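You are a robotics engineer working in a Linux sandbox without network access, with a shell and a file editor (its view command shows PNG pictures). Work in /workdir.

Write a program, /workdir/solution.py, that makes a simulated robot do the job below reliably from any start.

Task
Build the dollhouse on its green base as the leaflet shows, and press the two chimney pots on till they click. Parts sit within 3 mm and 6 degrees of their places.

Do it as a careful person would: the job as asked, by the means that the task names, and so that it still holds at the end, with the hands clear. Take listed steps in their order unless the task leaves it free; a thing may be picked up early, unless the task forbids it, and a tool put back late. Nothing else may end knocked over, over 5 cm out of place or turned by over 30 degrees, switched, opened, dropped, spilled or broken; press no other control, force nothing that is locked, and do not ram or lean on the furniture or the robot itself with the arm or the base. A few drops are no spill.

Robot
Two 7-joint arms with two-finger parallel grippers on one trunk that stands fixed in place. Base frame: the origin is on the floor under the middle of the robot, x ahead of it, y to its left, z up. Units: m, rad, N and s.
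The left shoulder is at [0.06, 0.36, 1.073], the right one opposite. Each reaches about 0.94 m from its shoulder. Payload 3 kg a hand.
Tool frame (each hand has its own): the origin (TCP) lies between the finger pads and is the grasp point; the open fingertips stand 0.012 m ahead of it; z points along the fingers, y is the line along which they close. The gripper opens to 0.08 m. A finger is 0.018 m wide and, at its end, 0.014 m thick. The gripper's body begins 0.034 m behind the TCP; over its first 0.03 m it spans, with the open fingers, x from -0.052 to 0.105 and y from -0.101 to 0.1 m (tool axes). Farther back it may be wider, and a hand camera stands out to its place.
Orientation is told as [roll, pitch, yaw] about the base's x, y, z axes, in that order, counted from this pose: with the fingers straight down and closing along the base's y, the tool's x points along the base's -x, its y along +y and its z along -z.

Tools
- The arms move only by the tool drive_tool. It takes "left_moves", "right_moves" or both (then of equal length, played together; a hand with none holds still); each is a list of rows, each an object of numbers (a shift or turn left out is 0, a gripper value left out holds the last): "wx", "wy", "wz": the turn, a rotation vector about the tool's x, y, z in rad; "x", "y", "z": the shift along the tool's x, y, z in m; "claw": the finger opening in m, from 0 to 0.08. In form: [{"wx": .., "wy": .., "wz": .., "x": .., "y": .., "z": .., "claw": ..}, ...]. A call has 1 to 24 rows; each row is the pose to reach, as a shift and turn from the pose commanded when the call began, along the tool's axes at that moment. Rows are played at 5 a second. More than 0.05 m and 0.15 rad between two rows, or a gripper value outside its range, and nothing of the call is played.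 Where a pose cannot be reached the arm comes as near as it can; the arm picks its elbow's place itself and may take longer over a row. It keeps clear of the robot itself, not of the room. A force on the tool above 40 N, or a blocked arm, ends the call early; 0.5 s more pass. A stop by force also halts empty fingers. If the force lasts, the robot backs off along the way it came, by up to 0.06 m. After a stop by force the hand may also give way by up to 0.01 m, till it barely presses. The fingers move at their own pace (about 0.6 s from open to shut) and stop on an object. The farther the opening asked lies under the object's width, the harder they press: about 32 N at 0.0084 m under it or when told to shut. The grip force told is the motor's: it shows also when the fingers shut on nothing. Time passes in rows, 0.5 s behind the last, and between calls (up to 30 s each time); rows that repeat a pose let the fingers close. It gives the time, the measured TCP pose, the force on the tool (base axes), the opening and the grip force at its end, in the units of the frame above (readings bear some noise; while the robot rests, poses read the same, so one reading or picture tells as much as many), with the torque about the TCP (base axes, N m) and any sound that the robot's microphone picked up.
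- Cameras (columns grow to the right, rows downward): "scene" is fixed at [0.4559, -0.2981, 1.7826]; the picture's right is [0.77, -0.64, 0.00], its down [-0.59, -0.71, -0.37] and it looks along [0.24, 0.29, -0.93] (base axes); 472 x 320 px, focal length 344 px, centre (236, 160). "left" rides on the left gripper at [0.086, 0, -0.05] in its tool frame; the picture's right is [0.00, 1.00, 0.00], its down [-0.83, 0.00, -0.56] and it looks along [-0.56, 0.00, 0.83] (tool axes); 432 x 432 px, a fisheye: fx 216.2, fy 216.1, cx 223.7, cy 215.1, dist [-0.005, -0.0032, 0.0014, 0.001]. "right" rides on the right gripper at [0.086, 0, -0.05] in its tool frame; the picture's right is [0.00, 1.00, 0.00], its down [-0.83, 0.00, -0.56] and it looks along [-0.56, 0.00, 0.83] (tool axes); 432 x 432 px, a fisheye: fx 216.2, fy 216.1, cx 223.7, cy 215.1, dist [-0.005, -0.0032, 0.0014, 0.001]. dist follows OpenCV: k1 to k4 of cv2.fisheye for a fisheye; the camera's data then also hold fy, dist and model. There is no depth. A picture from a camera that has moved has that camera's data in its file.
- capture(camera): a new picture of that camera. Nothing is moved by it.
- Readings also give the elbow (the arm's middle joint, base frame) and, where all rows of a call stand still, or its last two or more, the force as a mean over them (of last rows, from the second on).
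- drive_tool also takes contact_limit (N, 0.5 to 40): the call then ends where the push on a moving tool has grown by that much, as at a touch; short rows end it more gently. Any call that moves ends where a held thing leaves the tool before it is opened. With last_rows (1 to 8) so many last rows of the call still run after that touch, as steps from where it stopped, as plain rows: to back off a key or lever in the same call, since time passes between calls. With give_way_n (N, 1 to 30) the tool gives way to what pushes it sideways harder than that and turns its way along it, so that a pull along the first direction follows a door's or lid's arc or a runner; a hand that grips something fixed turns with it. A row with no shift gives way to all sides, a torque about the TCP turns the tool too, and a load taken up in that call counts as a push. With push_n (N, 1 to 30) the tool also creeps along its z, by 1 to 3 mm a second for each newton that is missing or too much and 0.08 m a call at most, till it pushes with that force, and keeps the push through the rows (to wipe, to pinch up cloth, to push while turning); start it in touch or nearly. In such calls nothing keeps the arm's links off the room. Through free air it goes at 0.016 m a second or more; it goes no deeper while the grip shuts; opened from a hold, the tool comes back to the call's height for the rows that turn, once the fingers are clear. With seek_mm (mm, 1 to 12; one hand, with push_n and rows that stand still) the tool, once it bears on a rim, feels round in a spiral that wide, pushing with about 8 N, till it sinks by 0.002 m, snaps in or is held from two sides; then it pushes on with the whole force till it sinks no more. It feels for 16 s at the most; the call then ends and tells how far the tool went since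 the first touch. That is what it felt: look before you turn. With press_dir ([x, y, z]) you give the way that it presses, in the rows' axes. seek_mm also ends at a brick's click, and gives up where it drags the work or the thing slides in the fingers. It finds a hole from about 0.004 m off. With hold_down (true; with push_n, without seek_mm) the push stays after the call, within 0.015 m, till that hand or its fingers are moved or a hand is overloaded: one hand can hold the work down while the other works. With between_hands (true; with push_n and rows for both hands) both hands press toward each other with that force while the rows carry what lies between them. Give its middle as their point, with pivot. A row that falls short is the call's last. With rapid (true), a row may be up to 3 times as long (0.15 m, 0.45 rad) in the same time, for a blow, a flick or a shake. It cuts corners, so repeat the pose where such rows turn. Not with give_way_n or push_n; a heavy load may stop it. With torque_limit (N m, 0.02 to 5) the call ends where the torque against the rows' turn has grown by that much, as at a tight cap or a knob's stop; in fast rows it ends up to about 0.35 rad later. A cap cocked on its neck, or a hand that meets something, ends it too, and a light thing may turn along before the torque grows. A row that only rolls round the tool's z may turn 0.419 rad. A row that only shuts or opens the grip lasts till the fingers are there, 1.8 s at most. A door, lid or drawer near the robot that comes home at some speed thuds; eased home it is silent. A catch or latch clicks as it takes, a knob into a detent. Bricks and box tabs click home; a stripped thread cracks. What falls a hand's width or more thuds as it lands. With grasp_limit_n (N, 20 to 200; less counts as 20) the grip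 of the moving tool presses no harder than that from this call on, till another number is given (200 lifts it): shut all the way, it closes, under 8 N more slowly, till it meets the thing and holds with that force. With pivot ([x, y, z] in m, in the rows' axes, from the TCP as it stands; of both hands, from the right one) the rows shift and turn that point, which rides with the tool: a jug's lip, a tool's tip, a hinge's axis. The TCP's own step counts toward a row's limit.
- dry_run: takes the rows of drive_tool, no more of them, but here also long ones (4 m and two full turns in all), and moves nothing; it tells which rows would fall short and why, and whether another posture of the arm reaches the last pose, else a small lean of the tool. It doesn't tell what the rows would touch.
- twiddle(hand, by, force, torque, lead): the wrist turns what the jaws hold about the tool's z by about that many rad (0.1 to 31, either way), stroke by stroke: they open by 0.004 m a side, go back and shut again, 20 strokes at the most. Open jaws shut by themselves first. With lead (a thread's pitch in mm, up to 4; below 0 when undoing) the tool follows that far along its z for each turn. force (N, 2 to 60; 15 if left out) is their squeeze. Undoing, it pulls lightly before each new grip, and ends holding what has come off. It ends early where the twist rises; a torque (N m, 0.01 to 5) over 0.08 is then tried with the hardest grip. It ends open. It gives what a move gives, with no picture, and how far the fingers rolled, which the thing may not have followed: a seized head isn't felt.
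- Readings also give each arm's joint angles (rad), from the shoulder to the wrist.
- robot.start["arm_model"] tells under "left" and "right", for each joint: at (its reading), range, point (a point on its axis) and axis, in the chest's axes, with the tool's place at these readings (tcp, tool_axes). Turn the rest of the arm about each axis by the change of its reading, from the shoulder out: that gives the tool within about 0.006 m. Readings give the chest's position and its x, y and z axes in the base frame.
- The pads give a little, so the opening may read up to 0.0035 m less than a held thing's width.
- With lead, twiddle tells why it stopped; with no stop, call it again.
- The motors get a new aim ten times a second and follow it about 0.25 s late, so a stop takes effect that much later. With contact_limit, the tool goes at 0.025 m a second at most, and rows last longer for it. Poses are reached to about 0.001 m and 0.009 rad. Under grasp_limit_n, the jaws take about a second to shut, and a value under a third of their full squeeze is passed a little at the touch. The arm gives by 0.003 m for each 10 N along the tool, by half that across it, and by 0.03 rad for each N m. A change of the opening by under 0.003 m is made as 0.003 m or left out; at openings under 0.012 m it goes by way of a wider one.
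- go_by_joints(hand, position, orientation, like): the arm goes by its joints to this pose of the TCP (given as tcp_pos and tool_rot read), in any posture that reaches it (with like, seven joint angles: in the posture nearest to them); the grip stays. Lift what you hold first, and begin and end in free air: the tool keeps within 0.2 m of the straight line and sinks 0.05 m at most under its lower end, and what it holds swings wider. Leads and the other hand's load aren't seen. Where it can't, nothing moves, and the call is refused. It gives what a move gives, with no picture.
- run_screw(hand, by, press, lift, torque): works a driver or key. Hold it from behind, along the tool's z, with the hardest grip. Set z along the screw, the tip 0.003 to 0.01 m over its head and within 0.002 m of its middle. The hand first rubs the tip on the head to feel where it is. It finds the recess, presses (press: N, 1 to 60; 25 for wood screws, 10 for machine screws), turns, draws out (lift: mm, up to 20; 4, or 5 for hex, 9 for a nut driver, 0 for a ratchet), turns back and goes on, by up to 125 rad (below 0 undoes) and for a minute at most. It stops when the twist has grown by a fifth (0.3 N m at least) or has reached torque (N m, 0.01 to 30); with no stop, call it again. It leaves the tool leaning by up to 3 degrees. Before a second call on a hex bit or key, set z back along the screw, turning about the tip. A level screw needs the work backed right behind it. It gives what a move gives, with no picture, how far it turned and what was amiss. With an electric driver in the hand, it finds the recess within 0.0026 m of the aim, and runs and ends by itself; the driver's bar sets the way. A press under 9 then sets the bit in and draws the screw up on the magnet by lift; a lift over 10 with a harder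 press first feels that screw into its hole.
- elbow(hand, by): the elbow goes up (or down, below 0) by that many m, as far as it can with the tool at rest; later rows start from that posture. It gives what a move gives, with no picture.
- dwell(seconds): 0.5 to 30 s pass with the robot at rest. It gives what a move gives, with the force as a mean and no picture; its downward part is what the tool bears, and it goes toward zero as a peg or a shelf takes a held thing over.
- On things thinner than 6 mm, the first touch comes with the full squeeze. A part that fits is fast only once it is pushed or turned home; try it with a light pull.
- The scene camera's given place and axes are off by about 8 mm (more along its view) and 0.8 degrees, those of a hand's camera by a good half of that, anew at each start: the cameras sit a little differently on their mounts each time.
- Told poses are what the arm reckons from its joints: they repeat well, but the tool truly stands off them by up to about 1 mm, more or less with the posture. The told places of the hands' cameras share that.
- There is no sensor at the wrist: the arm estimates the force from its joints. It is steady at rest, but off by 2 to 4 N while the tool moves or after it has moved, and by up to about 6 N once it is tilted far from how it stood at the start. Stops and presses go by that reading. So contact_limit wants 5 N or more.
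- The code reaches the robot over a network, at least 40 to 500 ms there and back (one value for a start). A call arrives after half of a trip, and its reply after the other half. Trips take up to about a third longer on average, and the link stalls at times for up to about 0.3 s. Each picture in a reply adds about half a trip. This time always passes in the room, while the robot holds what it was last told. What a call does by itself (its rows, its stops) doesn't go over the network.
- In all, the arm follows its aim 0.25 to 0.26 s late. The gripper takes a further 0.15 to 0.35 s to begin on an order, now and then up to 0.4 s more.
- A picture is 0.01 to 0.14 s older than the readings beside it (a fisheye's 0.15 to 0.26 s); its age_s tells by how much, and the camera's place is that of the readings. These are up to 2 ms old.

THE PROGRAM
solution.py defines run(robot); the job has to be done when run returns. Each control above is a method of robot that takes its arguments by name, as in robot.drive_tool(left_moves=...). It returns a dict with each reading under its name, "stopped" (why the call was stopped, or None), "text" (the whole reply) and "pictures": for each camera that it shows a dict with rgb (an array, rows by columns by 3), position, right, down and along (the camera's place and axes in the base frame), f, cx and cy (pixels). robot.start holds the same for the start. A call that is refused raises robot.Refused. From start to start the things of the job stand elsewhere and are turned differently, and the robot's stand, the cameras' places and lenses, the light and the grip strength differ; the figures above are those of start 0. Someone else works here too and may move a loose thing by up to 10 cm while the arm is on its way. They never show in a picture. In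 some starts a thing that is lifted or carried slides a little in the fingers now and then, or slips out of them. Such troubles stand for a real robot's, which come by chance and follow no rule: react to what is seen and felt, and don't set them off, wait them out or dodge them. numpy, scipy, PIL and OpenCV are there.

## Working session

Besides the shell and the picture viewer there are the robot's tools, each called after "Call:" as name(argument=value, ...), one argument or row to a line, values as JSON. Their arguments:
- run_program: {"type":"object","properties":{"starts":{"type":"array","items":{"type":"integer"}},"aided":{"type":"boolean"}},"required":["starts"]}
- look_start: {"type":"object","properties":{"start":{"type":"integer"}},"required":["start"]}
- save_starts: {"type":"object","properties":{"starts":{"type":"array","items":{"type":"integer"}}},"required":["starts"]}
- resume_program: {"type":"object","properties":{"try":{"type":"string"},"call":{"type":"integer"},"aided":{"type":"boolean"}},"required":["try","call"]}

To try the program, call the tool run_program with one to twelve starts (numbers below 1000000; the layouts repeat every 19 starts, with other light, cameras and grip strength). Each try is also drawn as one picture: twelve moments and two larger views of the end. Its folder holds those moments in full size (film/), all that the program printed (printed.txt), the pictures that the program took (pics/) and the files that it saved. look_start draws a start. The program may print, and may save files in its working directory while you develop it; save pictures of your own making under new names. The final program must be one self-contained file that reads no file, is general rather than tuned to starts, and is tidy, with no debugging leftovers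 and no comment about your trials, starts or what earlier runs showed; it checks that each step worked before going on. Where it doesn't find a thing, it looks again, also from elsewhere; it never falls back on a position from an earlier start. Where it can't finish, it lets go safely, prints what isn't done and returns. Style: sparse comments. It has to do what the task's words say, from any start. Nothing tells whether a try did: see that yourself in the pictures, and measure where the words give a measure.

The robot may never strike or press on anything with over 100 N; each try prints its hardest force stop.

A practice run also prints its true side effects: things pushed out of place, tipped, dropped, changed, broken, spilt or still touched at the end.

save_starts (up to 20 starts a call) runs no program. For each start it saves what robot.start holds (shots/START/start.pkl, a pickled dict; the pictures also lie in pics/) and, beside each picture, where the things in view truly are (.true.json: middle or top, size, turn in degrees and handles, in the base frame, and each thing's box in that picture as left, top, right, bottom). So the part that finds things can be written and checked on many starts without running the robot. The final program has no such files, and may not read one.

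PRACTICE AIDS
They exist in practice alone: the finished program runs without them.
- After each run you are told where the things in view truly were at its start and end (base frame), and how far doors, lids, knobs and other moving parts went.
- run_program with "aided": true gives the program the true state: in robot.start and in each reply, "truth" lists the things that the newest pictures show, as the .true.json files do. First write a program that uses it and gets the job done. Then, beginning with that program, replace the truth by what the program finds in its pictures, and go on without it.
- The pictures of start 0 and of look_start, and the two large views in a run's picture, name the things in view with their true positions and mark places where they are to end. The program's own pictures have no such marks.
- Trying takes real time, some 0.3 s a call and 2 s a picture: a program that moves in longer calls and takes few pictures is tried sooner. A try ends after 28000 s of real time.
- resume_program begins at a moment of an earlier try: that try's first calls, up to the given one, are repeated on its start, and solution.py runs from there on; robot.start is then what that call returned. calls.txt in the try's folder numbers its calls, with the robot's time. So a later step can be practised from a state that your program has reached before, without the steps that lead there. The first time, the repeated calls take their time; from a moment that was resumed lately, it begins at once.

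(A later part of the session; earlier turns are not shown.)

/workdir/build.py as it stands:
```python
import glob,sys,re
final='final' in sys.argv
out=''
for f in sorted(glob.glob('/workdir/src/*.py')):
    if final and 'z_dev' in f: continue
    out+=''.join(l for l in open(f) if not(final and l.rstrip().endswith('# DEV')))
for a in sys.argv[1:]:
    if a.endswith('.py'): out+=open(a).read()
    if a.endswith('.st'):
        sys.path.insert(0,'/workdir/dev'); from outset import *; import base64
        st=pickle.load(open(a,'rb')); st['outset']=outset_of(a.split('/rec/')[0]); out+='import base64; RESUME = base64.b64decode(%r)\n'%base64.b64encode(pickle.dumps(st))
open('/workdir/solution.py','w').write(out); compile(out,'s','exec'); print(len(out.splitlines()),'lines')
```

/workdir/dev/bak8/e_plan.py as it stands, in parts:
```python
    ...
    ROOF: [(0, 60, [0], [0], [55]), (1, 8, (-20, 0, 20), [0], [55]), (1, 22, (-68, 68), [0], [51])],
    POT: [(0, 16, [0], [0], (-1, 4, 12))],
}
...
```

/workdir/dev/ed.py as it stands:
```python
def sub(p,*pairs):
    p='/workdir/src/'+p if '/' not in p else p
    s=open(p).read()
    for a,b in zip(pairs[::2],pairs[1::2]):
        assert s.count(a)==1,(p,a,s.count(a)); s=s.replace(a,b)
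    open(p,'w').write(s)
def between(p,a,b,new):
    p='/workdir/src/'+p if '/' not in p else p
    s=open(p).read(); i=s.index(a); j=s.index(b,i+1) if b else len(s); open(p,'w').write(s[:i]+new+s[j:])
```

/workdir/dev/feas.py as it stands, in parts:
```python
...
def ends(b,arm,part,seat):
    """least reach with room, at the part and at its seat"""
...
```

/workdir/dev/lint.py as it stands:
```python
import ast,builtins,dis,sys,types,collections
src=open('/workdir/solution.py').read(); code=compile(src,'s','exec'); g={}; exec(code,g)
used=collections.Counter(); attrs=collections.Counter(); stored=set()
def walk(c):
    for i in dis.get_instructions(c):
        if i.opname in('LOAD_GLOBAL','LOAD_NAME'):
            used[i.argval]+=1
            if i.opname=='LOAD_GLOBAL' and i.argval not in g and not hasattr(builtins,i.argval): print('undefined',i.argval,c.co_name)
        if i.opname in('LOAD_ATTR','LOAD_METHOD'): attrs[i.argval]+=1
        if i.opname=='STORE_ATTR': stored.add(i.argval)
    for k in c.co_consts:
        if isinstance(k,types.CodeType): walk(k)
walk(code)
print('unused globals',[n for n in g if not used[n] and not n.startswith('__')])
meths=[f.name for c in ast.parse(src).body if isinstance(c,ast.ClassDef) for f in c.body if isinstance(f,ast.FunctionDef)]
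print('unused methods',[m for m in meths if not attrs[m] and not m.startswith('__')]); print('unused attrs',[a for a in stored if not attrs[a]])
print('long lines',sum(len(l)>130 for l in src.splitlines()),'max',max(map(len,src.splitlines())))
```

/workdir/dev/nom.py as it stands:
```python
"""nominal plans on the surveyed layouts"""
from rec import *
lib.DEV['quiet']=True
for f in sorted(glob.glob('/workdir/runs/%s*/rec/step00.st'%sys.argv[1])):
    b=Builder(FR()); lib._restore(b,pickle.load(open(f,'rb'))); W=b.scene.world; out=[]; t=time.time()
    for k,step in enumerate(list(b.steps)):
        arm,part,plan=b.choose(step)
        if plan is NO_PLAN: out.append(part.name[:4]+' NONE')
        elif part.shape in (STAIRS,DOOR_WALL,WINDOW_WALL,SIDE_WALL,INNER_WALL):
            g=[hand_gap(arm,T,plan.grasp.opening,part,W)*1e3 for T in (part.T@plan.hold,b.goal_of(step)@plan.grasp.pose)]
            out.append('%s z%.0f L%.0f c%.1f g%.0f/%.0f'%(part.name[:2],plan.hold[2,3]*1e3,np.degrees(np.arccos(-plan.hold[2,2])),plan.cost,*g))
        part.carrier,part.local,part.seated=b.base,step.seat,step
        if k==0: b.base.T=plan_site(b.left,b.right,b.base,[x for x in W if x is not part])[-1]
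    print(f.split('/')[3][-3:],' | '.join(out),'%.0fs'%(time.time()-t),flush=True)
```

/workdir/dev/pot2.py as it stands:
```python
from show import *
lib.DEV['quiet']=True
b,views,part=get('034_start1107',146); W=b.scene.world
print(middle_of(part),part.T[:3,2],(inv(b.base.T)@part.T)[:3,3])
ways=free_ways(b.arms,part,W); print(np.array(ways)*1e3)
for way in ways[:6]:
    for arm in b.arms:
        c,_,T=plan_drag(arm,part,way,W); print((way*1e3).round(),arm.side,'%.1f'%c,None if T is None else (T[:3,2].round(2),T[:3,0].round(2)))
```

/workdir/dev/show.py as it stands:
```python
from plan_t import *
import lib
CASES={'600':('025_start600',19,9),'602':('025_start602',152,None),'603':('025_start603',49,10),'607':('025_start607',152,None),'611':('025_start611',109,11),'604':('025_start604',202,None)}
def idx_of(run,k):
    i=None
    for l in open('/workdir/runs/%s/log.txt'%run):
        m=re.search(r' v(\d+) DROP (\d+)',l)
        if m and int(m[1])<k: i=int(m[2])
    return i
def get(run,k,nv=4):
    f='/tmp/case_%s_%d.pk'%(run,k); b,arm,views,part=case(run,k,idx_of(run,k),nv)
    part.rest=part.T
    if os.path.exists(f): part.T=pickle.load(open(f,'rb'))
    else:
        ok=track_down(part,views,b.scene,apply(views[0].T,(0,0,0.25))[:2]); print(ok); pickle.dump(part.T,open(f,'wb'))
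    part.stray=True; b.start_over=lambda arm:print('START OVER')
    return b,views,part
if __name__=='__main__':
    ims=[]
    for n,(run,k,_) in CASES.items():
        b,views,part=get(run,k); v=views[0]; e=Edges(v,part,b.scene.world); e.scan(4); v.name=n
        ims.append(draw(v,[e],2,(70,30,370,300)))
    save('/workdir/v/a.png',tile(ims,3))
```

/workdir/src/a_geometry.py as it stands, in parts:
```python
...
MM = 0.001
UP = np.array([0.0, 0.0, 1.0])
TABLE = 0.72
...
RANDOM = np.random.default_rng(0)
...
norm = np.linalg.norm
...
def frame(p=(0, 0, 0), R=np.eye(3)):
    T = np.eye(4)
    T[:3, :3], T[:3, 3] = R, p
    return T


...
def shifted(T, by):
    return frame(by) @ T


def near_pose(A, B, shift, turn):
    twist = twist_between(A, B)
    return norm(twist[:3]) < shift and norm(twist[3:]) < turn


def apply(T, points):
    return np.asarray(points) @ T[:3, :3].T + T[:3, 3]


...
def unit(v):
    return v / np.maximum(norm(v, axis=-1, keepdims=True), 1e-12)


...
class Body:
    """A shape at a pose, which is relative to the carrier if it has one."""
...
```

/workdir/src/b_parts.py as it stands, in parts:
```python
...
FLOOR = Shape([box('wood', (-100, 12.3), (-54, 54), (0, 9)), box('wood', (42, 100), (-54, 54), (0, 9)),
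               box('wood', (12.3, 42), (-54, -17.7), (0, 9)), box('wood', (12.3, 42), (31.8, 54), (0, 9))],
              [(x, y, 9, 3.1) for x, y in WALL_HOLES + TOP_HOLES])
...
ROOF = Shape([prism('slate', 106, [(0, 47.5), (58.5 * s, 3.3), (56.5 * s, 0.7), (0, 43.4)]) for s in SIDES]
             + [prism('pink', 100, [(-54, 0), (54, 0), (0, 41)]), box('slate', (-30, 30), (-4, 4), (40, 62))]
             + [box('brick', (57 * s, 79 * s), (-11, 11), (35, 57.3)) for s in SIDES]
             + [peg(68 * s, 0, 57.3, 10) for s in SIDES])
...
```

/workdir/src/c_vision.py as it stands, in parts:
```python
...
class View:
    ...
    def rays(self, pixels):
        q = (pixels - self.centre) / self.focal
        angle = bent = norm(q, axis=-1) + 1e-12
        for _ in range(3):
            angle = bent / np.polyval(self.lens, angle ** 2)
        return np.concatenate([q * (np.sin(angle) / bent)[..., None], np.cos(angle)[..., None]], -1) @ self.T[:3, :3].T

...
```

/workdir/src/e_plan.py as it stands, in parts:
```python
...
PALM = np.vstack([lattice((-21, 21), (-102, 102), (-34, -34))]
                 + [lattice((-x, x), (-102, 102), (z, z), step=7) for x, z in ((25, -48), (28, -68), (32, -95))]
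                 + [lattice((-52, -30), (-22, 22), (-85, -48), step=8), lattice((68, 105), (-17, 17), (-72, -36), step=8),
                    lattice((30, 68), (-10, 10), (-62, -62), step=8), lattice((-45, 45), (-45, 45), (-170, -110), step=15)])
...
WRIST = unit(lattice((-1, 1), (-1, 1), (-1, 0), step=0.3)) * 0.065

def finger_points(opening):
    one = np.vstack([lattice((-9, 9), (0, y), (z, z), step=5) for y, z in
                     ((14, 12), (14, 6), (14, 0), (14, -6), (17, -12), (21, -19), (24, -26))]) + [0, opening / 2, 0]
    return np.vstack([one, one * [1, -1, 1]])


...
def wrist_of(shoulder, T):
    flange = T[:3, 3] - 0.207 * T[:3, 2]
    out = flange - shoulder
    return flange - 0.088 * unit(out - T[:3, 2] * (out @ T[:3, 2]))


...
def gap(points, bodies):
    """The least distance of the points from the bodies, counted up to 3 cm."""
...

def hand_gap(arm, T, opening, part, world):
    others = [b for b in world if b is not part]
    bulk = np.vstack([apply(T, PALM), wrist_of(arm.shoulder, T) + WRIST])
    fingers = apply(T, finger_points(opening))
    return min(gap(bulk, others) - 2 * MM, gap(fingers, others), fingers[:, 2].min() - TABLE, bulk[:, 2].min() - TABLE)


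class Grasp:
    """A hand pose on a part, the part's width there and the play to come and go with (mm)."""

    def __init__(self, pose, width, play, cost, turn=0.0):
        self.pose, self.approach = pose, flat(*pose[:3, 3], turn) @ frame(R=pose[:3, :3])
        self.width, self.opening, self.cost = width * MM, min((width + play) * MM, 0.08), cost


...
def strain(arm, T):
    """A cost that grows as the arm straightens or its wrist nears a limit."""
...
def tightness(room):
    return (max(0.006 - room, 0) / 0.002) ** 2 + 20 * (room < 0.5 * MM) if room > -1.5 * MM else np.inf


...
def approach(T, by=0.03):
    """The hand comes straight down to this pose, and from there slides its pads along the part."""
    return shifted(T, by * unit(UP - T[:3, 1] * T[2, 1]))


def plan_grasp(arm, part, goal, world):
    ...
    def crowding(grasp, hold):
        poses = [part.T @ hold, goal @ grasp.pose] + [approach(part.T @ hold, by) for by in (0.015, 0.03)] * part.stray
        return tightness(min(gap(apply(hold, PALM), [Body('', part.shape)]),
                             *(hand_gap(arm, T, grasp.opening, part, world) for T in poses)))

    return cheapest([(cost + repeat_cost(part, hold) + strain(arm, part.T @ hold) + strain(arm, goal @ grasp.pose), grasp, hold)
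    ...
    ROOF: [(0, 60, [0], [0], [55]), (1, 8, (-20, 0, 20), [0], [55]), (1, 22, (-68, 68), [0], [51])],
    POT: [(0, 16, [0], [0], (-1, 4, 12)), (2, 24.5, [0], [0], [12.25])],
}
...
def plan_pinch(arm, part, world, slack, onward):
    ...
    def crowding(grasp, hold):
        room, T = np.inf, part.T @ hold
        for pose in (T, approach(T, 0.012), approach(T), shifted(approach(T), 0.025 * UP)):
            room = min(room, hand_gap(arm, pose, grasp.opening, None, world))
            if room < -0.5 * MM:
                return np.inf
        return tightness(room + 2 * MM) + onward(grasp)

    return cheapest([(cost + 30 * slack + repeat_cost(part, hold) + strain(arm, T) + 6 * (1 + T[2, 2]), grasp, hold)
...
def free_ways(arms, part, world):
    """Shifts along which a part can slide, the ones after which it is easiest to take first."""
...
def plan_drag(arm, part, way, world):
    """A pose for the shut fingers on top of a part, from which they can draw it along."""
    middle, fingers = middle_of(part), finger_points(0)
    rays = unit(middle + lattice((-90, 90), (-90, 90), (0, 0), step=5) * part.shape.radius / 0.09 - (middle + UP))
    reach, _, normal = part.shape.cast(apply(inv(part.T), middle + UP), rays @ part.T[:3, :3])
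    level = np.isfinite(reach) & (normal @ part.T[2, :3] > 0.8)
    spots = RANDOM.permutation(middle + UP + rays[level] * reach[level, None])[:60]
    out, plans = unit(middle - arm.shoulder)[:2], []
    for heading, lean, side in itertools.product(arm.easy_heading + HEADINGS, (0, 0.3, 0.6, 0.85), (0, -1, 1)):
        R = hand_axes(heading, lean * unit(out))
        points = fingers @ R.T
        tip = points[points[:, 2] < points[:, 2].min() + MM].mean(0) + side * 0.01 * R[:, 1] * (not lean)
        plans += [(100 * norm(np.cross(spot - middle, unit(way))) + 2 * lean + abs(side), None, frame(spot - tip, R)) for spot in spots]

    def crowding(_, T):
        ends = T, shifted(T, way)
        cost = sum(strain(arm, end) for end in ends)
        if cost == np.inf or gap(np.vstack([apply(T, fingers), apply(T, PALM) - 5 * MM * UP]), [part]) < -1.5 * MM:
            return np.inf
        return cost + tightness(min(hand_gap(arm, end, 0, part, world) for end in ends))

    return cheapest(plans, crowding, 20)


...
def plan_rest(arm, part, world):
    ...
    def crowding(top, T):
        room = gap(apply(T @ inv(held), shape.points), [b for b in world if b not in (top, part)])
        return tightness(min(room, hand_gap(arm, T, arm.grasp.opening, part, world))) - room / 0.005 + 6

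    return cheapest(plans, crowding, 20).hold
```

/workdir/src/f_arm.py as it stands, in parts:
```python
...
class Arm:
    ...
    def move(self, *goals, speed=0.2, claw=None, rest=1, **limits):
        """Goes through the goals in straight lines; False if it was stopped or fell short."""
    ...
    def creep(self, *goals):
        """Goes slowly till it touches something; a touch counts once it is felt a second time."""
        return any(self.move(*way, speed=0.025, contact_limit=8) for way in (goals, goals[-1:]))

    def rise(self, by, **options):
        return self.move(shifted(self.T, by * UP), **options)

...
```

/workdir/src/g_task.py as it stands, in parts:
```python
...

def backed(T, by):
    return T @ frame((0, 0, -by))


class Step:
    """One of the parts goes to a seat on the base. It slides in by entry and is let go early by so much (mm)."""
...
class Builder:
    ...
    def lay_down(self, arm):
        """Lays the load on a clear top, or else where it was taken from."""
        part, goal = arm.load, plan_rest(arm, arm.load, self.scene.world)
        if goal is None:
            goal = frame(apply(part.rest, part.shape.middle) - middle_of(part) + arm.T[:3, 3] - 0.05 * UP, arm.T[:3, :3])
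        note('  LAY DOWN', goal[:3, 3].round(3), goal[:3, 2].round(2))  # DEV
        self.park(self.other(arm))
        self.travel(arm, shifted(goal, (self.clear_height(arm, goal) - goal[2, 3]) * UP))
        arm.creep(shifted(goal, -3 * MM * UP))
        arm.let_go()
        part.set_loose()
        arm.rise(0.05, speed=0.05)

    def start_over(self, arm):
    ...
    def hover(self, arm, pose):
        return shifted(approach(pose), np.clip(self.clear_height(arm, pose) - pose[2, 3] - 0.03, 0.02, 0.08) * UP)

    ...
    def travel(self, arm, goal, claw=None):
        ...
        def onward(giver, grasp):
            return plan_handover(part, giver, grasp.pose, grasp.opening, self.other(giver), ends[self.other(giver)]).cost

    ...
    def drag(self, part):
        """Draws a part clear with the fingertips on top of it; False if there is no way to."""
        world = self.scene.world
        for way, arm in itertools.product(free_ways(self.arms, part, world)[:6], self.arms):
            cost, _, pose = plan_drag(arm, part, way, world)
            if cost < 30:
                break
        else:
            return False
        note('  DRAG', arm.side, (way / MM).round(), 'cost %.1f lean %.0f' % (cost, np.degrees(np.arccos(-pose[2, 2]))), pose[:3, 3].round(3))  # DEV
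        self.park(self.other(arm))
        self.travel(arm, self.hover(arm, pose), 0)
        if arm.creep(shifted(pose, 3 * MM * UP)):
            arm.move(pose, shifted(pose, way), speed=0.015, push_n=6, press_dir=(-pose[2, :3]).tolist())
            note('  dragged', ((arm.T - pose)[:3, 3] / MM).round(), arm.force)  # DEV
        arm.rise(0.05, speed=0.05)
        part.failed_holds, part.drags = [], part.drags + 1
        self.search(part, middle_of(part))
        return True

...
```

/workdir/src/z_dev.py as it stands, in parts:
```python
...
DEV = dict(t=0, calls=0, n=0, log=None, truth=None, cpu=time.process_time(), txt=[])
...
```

```bash
cd /workdir; grep -v -E 'flat|guess|root|^ *[0-9]+ c[0-9]+ v[-0-9]+ *$' runs/035_start1107/log.txt | cut -c1-170 | head -120
```

```text
  922 c451 v3   track chimney pot 0.69 [ 0.705 -0.034  0.729] up [-0.99 -0.06 -0.15]
  922 c451 v3 #### step 17 cpu 29
  922 c451 v3   DRAG left [-20.   0.   0.] cost 7.1 lean 34 [ 0.701 -0.046  0.753]
  967 c455 v3   STOP stopped in row 6 (left hand): touch [-2.1 -0.1  1.9]
  968 c456 v3   STOP stopped in row 3 (left hand): touch [-1.7 -0.3  1.7]
 1000 c468 v7   track chimney pot 0.78 [ 0.706 -0.032  0.728] up [-1.   -0.01  0.02]
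 1000 c468 v7   DRAG left [-20.   0.   0.] cost 7.1 lean 34 [ 0.702 -0.04   0.752]
 1044 c472 v7   STOP stopped in row 6 (left hand): touch [-1.5  0.2  1.1]
 1045 c473 v7   STOP stopped in row 3 (left hand): touch [-1.7 -1.8  3. ]
 1076 c485 v11   track chimney pot 0.77 [ 0.706 -0.033  0.729] up [0.   1.   0.03]
 1076 c485 v11   DRAG left [-20.   0.   0.] cost 7.8 lean 34 [ 0.703 -0.039  0.753]
 1120 c489 v11   STOP stopped in row 7 (left hand): touch [-1.3 -0.4  1.2]
 1122 c490 v11   STOP stopped in row 3 (left hand): touch [-2.6 -0.3  0.6]
 1153 c502 v15   track chimney pot 0.77 [ 0.706 -0.032  0.729] up [-1.    0.01 -0.  ]
 1153 c502 v15   DRAG left [-20.   0.   0.] cost 7.2 lean 34 [ 0.702 -0.042  0.752]
 1197 c506 v15   STOP stopped in row 7 (left hand): touch [-1.3 -0.3  2.2]
 1198 c507 v15   STOP stopped in row 3 (left hand): touch [-1.8  0.3  2.5]
 1229 c519 v19   track chimney pot 0.75 [ 0.706 -0.033  0.729] up [ 1.   -0.    0.05]
 1229 c519 v19   DRAG left [-20.   0.   0.] cost 7.2 lean 34 [ 0.702 -0.039  0.752]
 1274 c523 v19   STOP stopped in row 7 (left hand): touch [-1.7 -0.5  2.5]
 1275 c524 v19   STOP stopped in row 3 (left hand): touch [-1.8 -0.5  1.8]
 1306 c536 v23   track chimney pot 0.77 [ 0.706 -0.033  0.728] up [-1.    0.    0.05]
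 1306 c536 v23   DRAG left [-20.   0.   0.] cost 7.2 lean 34 [ 0.702 -0.043  0.752]
 1350 c540 v23   STOP stopped in row 7 (left hand): touch [-0.6  1.   1.1]
 1351 c541 v23   STOP stopped in row 3 (left hand): touch [-1.5 -0.4  1.5]
 1382 c553 v27   track chimney pot 0.78 [ 0.706 -0.033  0.728] up [ 0.02 -1.    0.03]
 1382 c553 v27   DRAG left [-20.   0.   0.] cost 7.2 lean 34 [ 0.703 -0.039  0.753]
 1426 c557 v27   STOP stopped in row 6 (left hand): touch [-1.5 -1.2  1.7]
 1427 c558 v27   STOP stopped in row 3 (left hand): touch [-2.2  0.   3.2]
 1458 c570 v31   track chimney pot 0.78 [ 0.706 -0.032  0.729] up [ 0.04 -1.    0.02]
 1458 c570 v31   DRAG left [-20.   0.   0.] cost 7.2 lean 34 [ 0.703 -0.038  0.753]
 1503 c574 v31   STOP stopped in row 7 (left hand): touch [-1.1 -0.9  1.2]
 1504 c575 v31   STOP stopped in row 3 (left hand): touch [-1.7  0.7  0.7]
 1535 c587 v35   track chimney pot 0.76 [ 0.705 -0.033  0.729] up [ 1.   -0.06  0.04]
 1535 c587 v35   DRAG left [-20.   0.   0.] cost 7.3 lean 34 [ 0.702 -0.041  0.752]
 1579 c591 v35   STOP stopped in row 6 (left hand): touch [-3.5 -0.5  1.3]
 1580 c592 v35   STOP stopped in row 3 (left hand): touch [-1.3  0.3  0.9]
 1611 c604 v39   track chimney pot 0.77 [ 0.705 -0.032  0.729] up [-0.    1.    0.03]
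 1611 c604 v39   DRAG left [-20.   0.   0.] cost 7.0 lean 34 [ 0.703 -0.041  0.753]
 1655 c608 v39   STOP stopped in row 6 (left hand): touch [-3.  -0.6  0.7]
 1656 c609 v39   STOP stopped in row 2 (left hand): touch [-1.2 -0.4  1.1]
 1687 c621 v43   track chimney pot 0.78 [ 0.706 -0.033  0.728] up [0.01 1.   0.04]
 1687 c621 v43   DRAG left [-20.   0.   0.] cost 7.2 lean 34 [ 0.703 -0.044  0.753]
 1731 c625 v43   STOP stopped in row 6 (left hand): touch [-1.8  0.1  1.1]
 1732 c626 v43   STOP stopped in row 3 (left hand): touch [-2.1 -0.6 -0.4]
 1763 c638 v47   near staircase 0.60/60 0.61 [-0.6 -0.1 -1.2|-13 19 30]
 1763 c638 v47   track chimney pot 0.76 [ 0.706 -0.032  0.728] up [-0.05 -1.    0.02]
 1763 c638 v47   near staircase 0.60/60 0.61 [-0.0 0.0 -1.2|-12 2 15]
 1763 c638 v47   DRAG left [-20.   0.   0.] cost 7.0 lean 34 [ 0.703 -0.042  0.753]
 1808 c642 v47   STOP stopped in row 6 (left hand): touch [-1.3  0.7  0.6]
 1809 c643 v47   STOP stopped in row 3 (left hand): touch [-3.4 -0.1  1.7]
 1840 c655 v51   track chimney pot 0.77 [ 0.706 -0.033  0.728] up [1.   0.   0.03]
 1840 c655 v51   DRAG left [-20.   0.   0.] cost 7.1 lean 34 [ 0.703 -0.042  0.753]
 1884 c659 v51   STOP stopped in row 7 (left hand): touch [-3.2 -0.8  2.1]
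 1885 c660 v51   STOP stopped in row 3 (left hand): touch [-2.1 -0.4  1.3]
 1916 c672 v55   track chimney pot 0.77 [ 0.706 -0.033  0.728] up [1.   0.05 0.02]
 1916 c672 v55   DRAG left [-20.   0.   0.] cost 7.1 lean 34 [ 0.703 -0.042  0.753]
 1960 c676 v55   STOP stopped in row 6 (left hand): touch [-1.9 -0.9  1.6]
 1961 c677 v55   STOP stopped in row 3 (left hand): touch [-1.6 -1.7  1.3]
 1992 c689 v59   near staircase 0.61/61 0.62 [-0.9 -0.4 -1.3|-25 17 42]
 1992 c689 v59   track chimney pot 0.76 [ 0.706 -0.032  0.729] up [ 0.04 -1.    0.  ]
 1992 c689 v59   near staircase 0.62/61 0.63 [0.7 -0.5 -2.6|-62 -54 3]
 1992 c689 v59 END Trouble('the chimney pot could not be set')
```

```bash
cd /workdir; grep -n -E '^ *45[2-7]\b' runs/035_start1107/calls.txt | cut -c1-330; tail -3 runs/035_start1107/calls.txt | cut -c1-300; ls runs/035_start1107/film; cd dev; cat > pot3.py <<'E'
from show import *
lib.DEV['quiet']=True
b,views,part=get('034_start1107',146); W=b.scene.world
way=free_ways(b.arms,part,W)[0]; arm=b.left
c,_,T=plan_drag(arm,part,way,W); print(T, b.hover(arm,T)[:3,3])
for dz in (0,.005,.01,.015,.02,.03,.05,.08):
    U=shifted(T,dz*UP); P=apply(U,PALM); 
    print(dz,'lowest %.0f'%((P[:,2].min()-TABLE)*1e3),PALM[P[:,2].argmin()]*1e3,P[P[:,2].argmin()].round(3),[(x.name,round(gap(np.vstack([P,wrist_of(arm.shoulder,U)+WRIST]),[x])*1e3)) for x in W if gap(np.vstack([P,wrist_of(arm.shoulder,U)+WRIST]),[x])<0.025])
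E
python pot3.py
```

```text
452:452 956.8 s drive_tool
453:453 963.2 s drive_tool
454:454 965.6 s drive_tool
455:455 967.3 s drive_tool
456:456 968.4 s drive_tool
457:457 970.4 s drive_tool
691 2025.6 s drive_tool
692 2027.2 s drive_tool
693 2031.5 s drive_tool
00_0s.png
01_59s.png
02_127s.png
03_205s.png
04_288s.png
05_447s.png
06_618s.png
07_895s.png
08_1111s.png
09_1417s.png
10_1658s.png
11_2032s.png
[[-0.87  0.11  0.48  0.7 ]
 [-0.04  0.96 -0.29 -0.04]
 [-0.49 -0.27 -0.83  0.75]
 [ 0.    0.    0.    1.  ]] [ 0.7  -0.03  0.86]
0 lowest 5 [105.  17. -36.] [ 0.59 -0.02  0.72] [('base', 22), ('floor', 7), ('side wall', 18), ('side wall', 18), ('inner wall', 20), ('inner wall', 20), ('rest', 9)]
0.005 lowest 10 [105.  17. -36.] [ 0.59 -0.02  0.73] [('base', 24), ('floor', 7), ('side wall', 20), ('side wall', 18), ('inner wall', 21), ('inner wall', 20), ('rest', 12)]
0.01 lowest 15 [105.  17. -36.] [ 0.59 -0.02  0.73] [('floor', 7), ('side wall', 22), ('side wall', 18), ('inner wall', 21), ('inner wall', 20), ('rest', 16)]
0.015 lowest 20 [105.  17. -36.] [ 0.59 -0.02  0.74] [('floor', 24), ('floor', 10), ('side wall', 18), ('inner wall', 22), ('inner wall', 20), ('rest', 21)]
0.02 lowest 25 [105.  17. -36.] [ 0.59 -0.02  0.74] [('floor', 23), ('floor', 14), ('roof', 22), ('side wall', 18), ('inner wall', 23), ('inner wall', 20), ('rest', 24)]
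0.03 lowest 35 [105.  17. -36.] [ 0.59 -0.02  0.76] [('floor', 19), ('floor', 20), ('roof', 12), ('side wall', 18), ('inner wall', 20)]
0.05 lowest 55 [105.  17. -36.] [ 0.59 -0.02  0.78] [('floor', 12), ('floor', 24), ('roof', 6), ('side wall', 18), ('inner wall', 20)]
0.08 lowest 85 [105.  17. -36.] [ 0.59 -0.02  0.81] [('floor', 7), ('roof', 0), ('side wall', 18), ('inner wall', 19)]
```

```bash
cd /workdir/dev; python - <<'E'
from ed import *
sub('e_plan.py',
"""class Grasp:
""",
'''def eaves_gap(arm, T, opening, part, world):
    """The hand's least gap from the house's floors and roof while it comes straight down to pose T."""
    boards = [b for b in world if b.seated and b.shape in (FLOOR, ROOF)]
    return min(hand_gap(arm, shifted(T, up * UP), opening, part, boards) for up in np.arange(0.02, 0.2, 0.02))


class Grasp:
''',
"""        return tightness(min(gap(apply(hold, PALM), [Body('', part.shape)]),
                             *(hand_gap(arm, T, grasp.opening, part, world) for T in poses)))
""",
"""        room = min(gap(apply(hold, PALM), [Body('', part.shape)]), *(hand_gap(arm, T, grasp.opening, part, world) for T in poses))
        return tightness(min(room, eaves_gap(arm, approach(poses[0]), grasp.opening, part, world)) if room > -2 * MM else room)
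""",
"""        return tightness(room + 2 * MM) + onward(grasp)
""",
"""        room = min(room + 2 * MM, eaves_gap(arm, approach(T), grasp.opening, part, world))
        return tightness(room) + onward(grasp) if room > 0 else np.inf
""",
"""        return cost + tightness(min(hand_gap(arm, end, 0, part, world) for end in ends))
""",
"""        room = min(hand_gap(arm, end, 0, part, world) for end in ends)
        return cost + tightness(min(room, eaves_gap(arm, T, 0, part, world)) if room > -2 * MM else room)
""")
E
time python pot2.py; time python nom.py 034_start110[0-3] | cut -c1-300
```

```text
Still running in the background as job /tmp/bash_jobs.1000/34fe681cabec (pid 2057).
```

```bash
cat /tmp/bash_jobs.1000/34fe681cabec/stdout /tmp/bash_jobs.1000/34fe681cabec/stderr; top -b -n1 | head -15
```

```text
top - 06:25:35 up 1 day,  4:18,  0 users,  load average: 1.08, 0.94, 0.68
Tasks: 83 total, 2 running, 81 sleep, 0 d-sleep, 0 stopped, 0 zombie
%Cpu(s): 48.8 us,  2.4 sy,  0.0 ni, 48.8 id,  0.0 wa,  0.0 hi,  0.0 si,  0.0 st 
MiB Mem :   3984.7 total,   3442.1 free,    503.1 used,    306.7 buff/cache     
MiB Swap:      0.0 total,      0.0 free,      0.0 used.   3481.7 avail Mem 

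  PID USER      PR  NI    VIRT    RES    SHR S  %CPU  %MEM     TIME+ COMMAND
 2060 agent     20   0  560164 177132  49316 R  98.8   4.3   9:49.02 python3.13
    1 root      10 -10   68120  15148  10128 S   0.0   0.4   7:51.38 process_a+
    2 root      20   0       0      0      0 S   0.0   0.0   0:00.03 kthreadd
    3 root      20   0       0      0      0 S   0.0   0.0   0:00.00 pool_work+
    4 root       0 -20       0      0      0 I   0.0   0.0   0:00.00 kworker/R+
    5 root       0 -20       0      0      0 I   0.0   0.0   0:00.00 kworker/R+
    6 root       0 -20       0      0      0 I   0.0   0.0   0:00.00 kworker/R+
    7 root       0 -20       0      0      0 I   0.0   0.0   0:00.00 kworker/R+
```

```bash
kill -- -$(cat /tmp/bash_jobs.1000/34fe681cabec/pid); cd /workdir/dev; cp bak8/e_plan.py ../src/e_plan.py; python - <<'E'
from ed import *
sub('e_plan.py',"POT: [(0, 16, [0], [0], (-1, 4, 12))],","POT: [(0, 16, [0], [0], (-1, 4, 12)), (2, 24.5, [0], [0], [12.25])],",
"def finger_points(opening):","@functools.lru_cache(64)\ndef finger_points(opening):")
between('e_plan.py','def hand_gap','class Grasp','''def hand_gap(arm, T, opening, part, world):
    """How near the hand is to other things at pose T, or comes to the house's floors and roof on its way down there."""
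    others = [b for b in world if b is not part]
    bulk = np.vstack([apply(T, PALM), wrist_of(arm.shoulder, T) + WRIST])
    fingers = apply(T, finger_points(opening))
    eaves = [gap(np.maximum(np.vstack([bulk, fingers]), (-1, -1, b.T[2, 3] + 3 * MM)), [b]) - 2 * MM
             for b in others if b.shape in (FLOOR, ROOF) and b.seated and not b.stray]
    return min(gap(bulk, others) - 2 * MM, gap(fingers, others), fingers[:, 2].min() - TABLE, bulk[:, 2].min() - TABLE, *eaves)


''')
E
sed -i 's/ways\[:6\]/ways[:2]/; s/print((way/print("%.0fs"%time.process_time(),(way/' pot2.py
(timeout 100 python -u pot2.py > o1.txt 2>&1 & timeout 100 python nom.py '034_start110[0-3]' | cut -c1-300; wait); cat o1.txt
```

```text
100 st z38 L20 c0.7 g17/24 | do z60 L25 c2.9 g26/4 | si z61 L15 c3.6 g6/26 | in z56 L0 c1.6 g5/11 | si z56 L0 c1.2 g5/11 | wi z55 L25 c0.9 g28/28 | si z61 L15 c3.7 g6/28 | in z56 L0 c1.7 g5/11 | si z56 L5 c1.0 g28/11 7s
101 st z38 L30 c1.1 g23/23 | do z60 L25 c4.0 g26/4 | wind NONE | si z61 L15 c5.0 g6/26 | in z56 L5 c1.7 g4/5 | si z56 L0 c1.1 g5/11 | wi z55 L30 c1.5 g28/28 | si z61 L15 c4.7 g6/28 | in z56 L5 c2.1 g4/12 | si z56 L5 c1.1 g28/11 6s
102 st z38 L35 c1.8 g23/23 | do z60 L25 c3.5 g26/4 | si z61 L15 c2.9 g6/26 | in z56 L5 c1.6 g4/5 | si z56 L0 c1.2 g5/11 | wi z55 L25 c1.0 g28/28 | si z61 L15 c3.2 g6/28 | in z56 L0 c1.6 g5/11 | si z56 L5 c0.4 g28/11 6s
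103 st z38 L35 c1.9 g23/23 | do z55 L15 c1.2 g27/5 | si z61 L10 c1.8 g6/22 | in z56 L0 c1.4 g5/5 | si z56 L0 c1.2 g5/11 | wi z55 L20 c0.5 g28/28 | si z56 L5 c2.0 g4/26 | in z56 L0 c1.2 g5/11 | si z56 L5 c0.7 g28/11 6s
[ 0.71 -0.03  0.73] [-0.04  1.   -0.  ] [ 0.07 -0.08  0.01]
[[-34.64  20.     0.  ]
 [-40.     0.     0.  ]
 [  0.    20.     0.  ]
 [-10.    17.32   0.  ]
 [-17.32  10.     0.  ]
 [-20.     0.     0.  ]
 [-17.32 -10.     0.  ]
 [-10.   -17.32   0.  ]
 [ -0.   -20.     0.  ]
 [  0.    40.     0.  ]
 [-20.    34.64   0.  ]
 [-34.64 -20.     0.  ]]
86s [-35.  20.   0.] left inf None
```

```bash
cd /workdir/dev; python - <<'E'
from ed import *
between('e_plan.py','def hand_gap','class Grasp','''def hand_points(arm, T, opening):
    return np.vstack([apply(T, PALM), wrist_of(arm.shoulder, T) + WRIST]), apply(T, finger_points(opening))


def hand_gap(arm, T, opening, part, world):
    others, (bulk, fingers) = [b for b in world if b is not part], hand_points(arm, T, opening)
    return min(gap(bulk, others) - 2 * MM, gap(fingers, others), fingers[:, 2].min() - TABLE, bulk[:, 2].min() - TABLE)


def eaves_cost(arm, T, opening, part, world):
    """A cost for coming near to the house's floors and roof on the way straight down to pose T."""
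    points = np.vstack(hand_points(arm, T, opening))
    boards = [b for b in world if b.shape in (FLOOR, ROOF) and b.seated and not b.stray and b is not part]
    return tightness(min([0.03] + [gap(np.maximum(points, (-1, -1, b.T[2, 3] + 3 * MM)), [b]) for b in boards]) - 2 * MM)


''')
sub('e_plan.py',
"""        return tightness(min(gap(apply(hold, PALM), [Body('', part.shape)]),
                             *(hand_gap(arm, T, grasp.opening, part, world) for T in poses)))
""",
"""        room = min(gap(apply(hold, PALM), [Body('', part.shape)]), *(hand_gap(arm, T, grasp.opening, part, world) for T in poses))
        return tightness(room) + eaves_cost(arm, approach(poses[0]), grasp.opening, part, world)
""",
"""        return tightness(room + 2 * MM) + onward(grasp)
""",
"""        cost = tightness(room + 2 * MM) + eaves_cost(arm, approach(T), grasp.opening, part, world)
        return cost + onward(grasp) if cost < np.inf else cost
""",
"""    spots = RANDOM.permutation(middle + UP + rays[level] * reach[level, None])[:60]
""",
"""    spots = RANDOM.permutation(middle + UP + rays[level] * reach[level, None])[:60]
    spots = sorted(((100 * norm(np.cross(spot - middle, unit(way))), spot) for spot in spots), key=lambda s: s[0])[:18]
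""",
"""        plans += [(100 * norm(np.cross(spot - middle, unit(way))) + 2 * lean + abs(side), None, frame(spot - tip, R)) for spot in spots]
""",
"""        plans += [(cost + 2 * lean + abs(side), None, frame(spot - tip, R)) for cost, spot in spots]
""",
"""        ends = T, shifted(T, way)
        cost = sum(strain(arm, end) for end in ends)
        if cost == np.inf or""",
"""        ends = T, shifted(T, way), backed(T, 0.05)
        cost = strain(arm, T) + strain(arm, ends[1]) + eaves_cost(arm, ends[2], 0, part, world)
        if cost == np.inf or""",
"""        return tightness(min(room, hand_gap(arm, T, arm.grasp.opening, part, world))) - room / 0.005 + 6
""",
"""        hand = arm, T, arm.grasp.opening, part, world
        return tightness(min(room, hand_gap(*hand))) + eaves_cost(*hand) - room / 0.005 + 6
""")
sub('g_task.py','''def backed(T, by):
    return T @ frame((0, 0, -by))


''','',
"""        self.travel(arm, self.hover(arm, pose), 0)
        if arm.creep(shifted(pose, 3 * MM * UP)):
""","""        self.travel(arm, self.hover(arm, backed(pose, 0.05)), 0)
        if arm.creep(backed(pose, 0.05), shifted(pose, 3 * MM * UP)):
""",
"""        arm.rise(0.05, speed=0.05)
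        part.failed_holds, part.drags""","""        arm.move(backed(arm.T, 0.05), speed=0.05)
        part.failed_holds, part.drags""")
sub('a_geometry.py','''def near_pose(''','''def backed(T, by):
    return T @ frame((0, 0, -by))


def near_pose(''')
E
(timeout 100 python -u pot2.py > o1.txt 2>&1 & timeout 100 python nom.py '034_start110[4-7]' | cut -c1-300; wait); cat o1.txt
```

```text
104 st z38 L25 c0.8 g23/23 | do z55 L15 c0.8 g27/5 | si z61 L15 c1.5 g6/23 | in z56 L0 c1.4 g5/5 | si z56 L0 c1.1 g5/11 | wi z55 L20 c0.5 g28/28 | si z56 L0 c1.4 g5/20 | in z56 L0 c1.1 g5/11 | si z56 L5 c0.4 g28/11 5s
105 st z38 L15 c0.5 g24/24 | do z55 L15 c0.8 g27/5 | si z61 L15 c1.5 g6/23 | in z56 L0 c1.4 g5/5 | si z56 L0 c1.1 g5/11 | wi z55 L25 c1.0 g28/28 | si z61 L10 c1.5 g6/28 | in z56 L0 c1.1 g5/11 | si z56 L5 c0.4 g28/11 5s
106 st z30 L50 c12.9 g15/11 | do z60 L20 c2.2 g28/6 | wind NONE | si z61 L15 c2.4 g6/23 | in z56 L0 c1.4 g5/5 | si z56 L0 c1.1 g5/11 | wi z55 L25 c1.0 g28/28 | si z56 L5 c2.7 g4/26 | in z56 L0 c1.3 g5/11 | si z56 L5 c0.8 g28/11 4s
107 st z38 L25 c0.8 g16/23 | do z60 L25 c4.3 g26/4 | si z61 L15 c3.9 g6/26 | in z56 L5 c1.9 g4/5 | si z56 L0 c1.7 g5/11 | wi z55 L40 c4.3 g22/28 | si z61 L15 c3.7 g6/28 | in z61 L10 c2.5 g6/16 | si z56 L10 c1.5 g28/12 4s
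[ 0.71 -0.03  0.73] [-0.04  1.   -0.  ] [ 0.07 -0.08  0.01]
[[-34.64  20.     0.  ]
 [-40.     0.     0.  ]
 [  0.    20.     0.  ]
 [-10.    17.32   0.  ]
 [-17.32  10.     0.  ]
 [-20.     0.     0.  ]
 [-17.32 -10.     0.  ]
 [-10.   -17.32   0.  ]
 [ -0.   -20.     0.  ]
 [  0.    40.     0.  ]
 [-20.    34.64   0.  ]
 [-34.64 -20.     0.  ]]
13s [-35.  20.   0.] left 7.4 (array([ 0.48, -0.29, -0.83]), array([-0.87, -0.04, -0.49]))
16s [-35.  20.   0.] right 11.9 (array([ 0.5 ,  0.26, -0.83]), array([-0.86,  0.13, -0.49]))
20s [-40.   0.   0.] left 7.1 (array([ 0.48, -0.29, -0.83]), array([-0.87, -0.04, -0.49]))
22s [-40.   0.   0.] right 11.5 (array([ 0.5 ,  0.26, -0.83]), array([-0.86,  0.13, -0.49]))
```

```bash
cd /workdir; python build.py; timeout 60 python dev/lint.py; python -c "import solution"; cd dev; (timeout 100 python nom.py '029_start90[0-5]' | grep -o '[a-z]* NONE' & timeout 100 python nom.py '029_start9[01][6-9]' | grep -o '[a-z]* NONE'; wait)
```

```text
2285 lines
unused globals ['run']
unused methods []
unused attrs []
long lines 17 max 240
wind NONE
wind NONE
wind NONE
```

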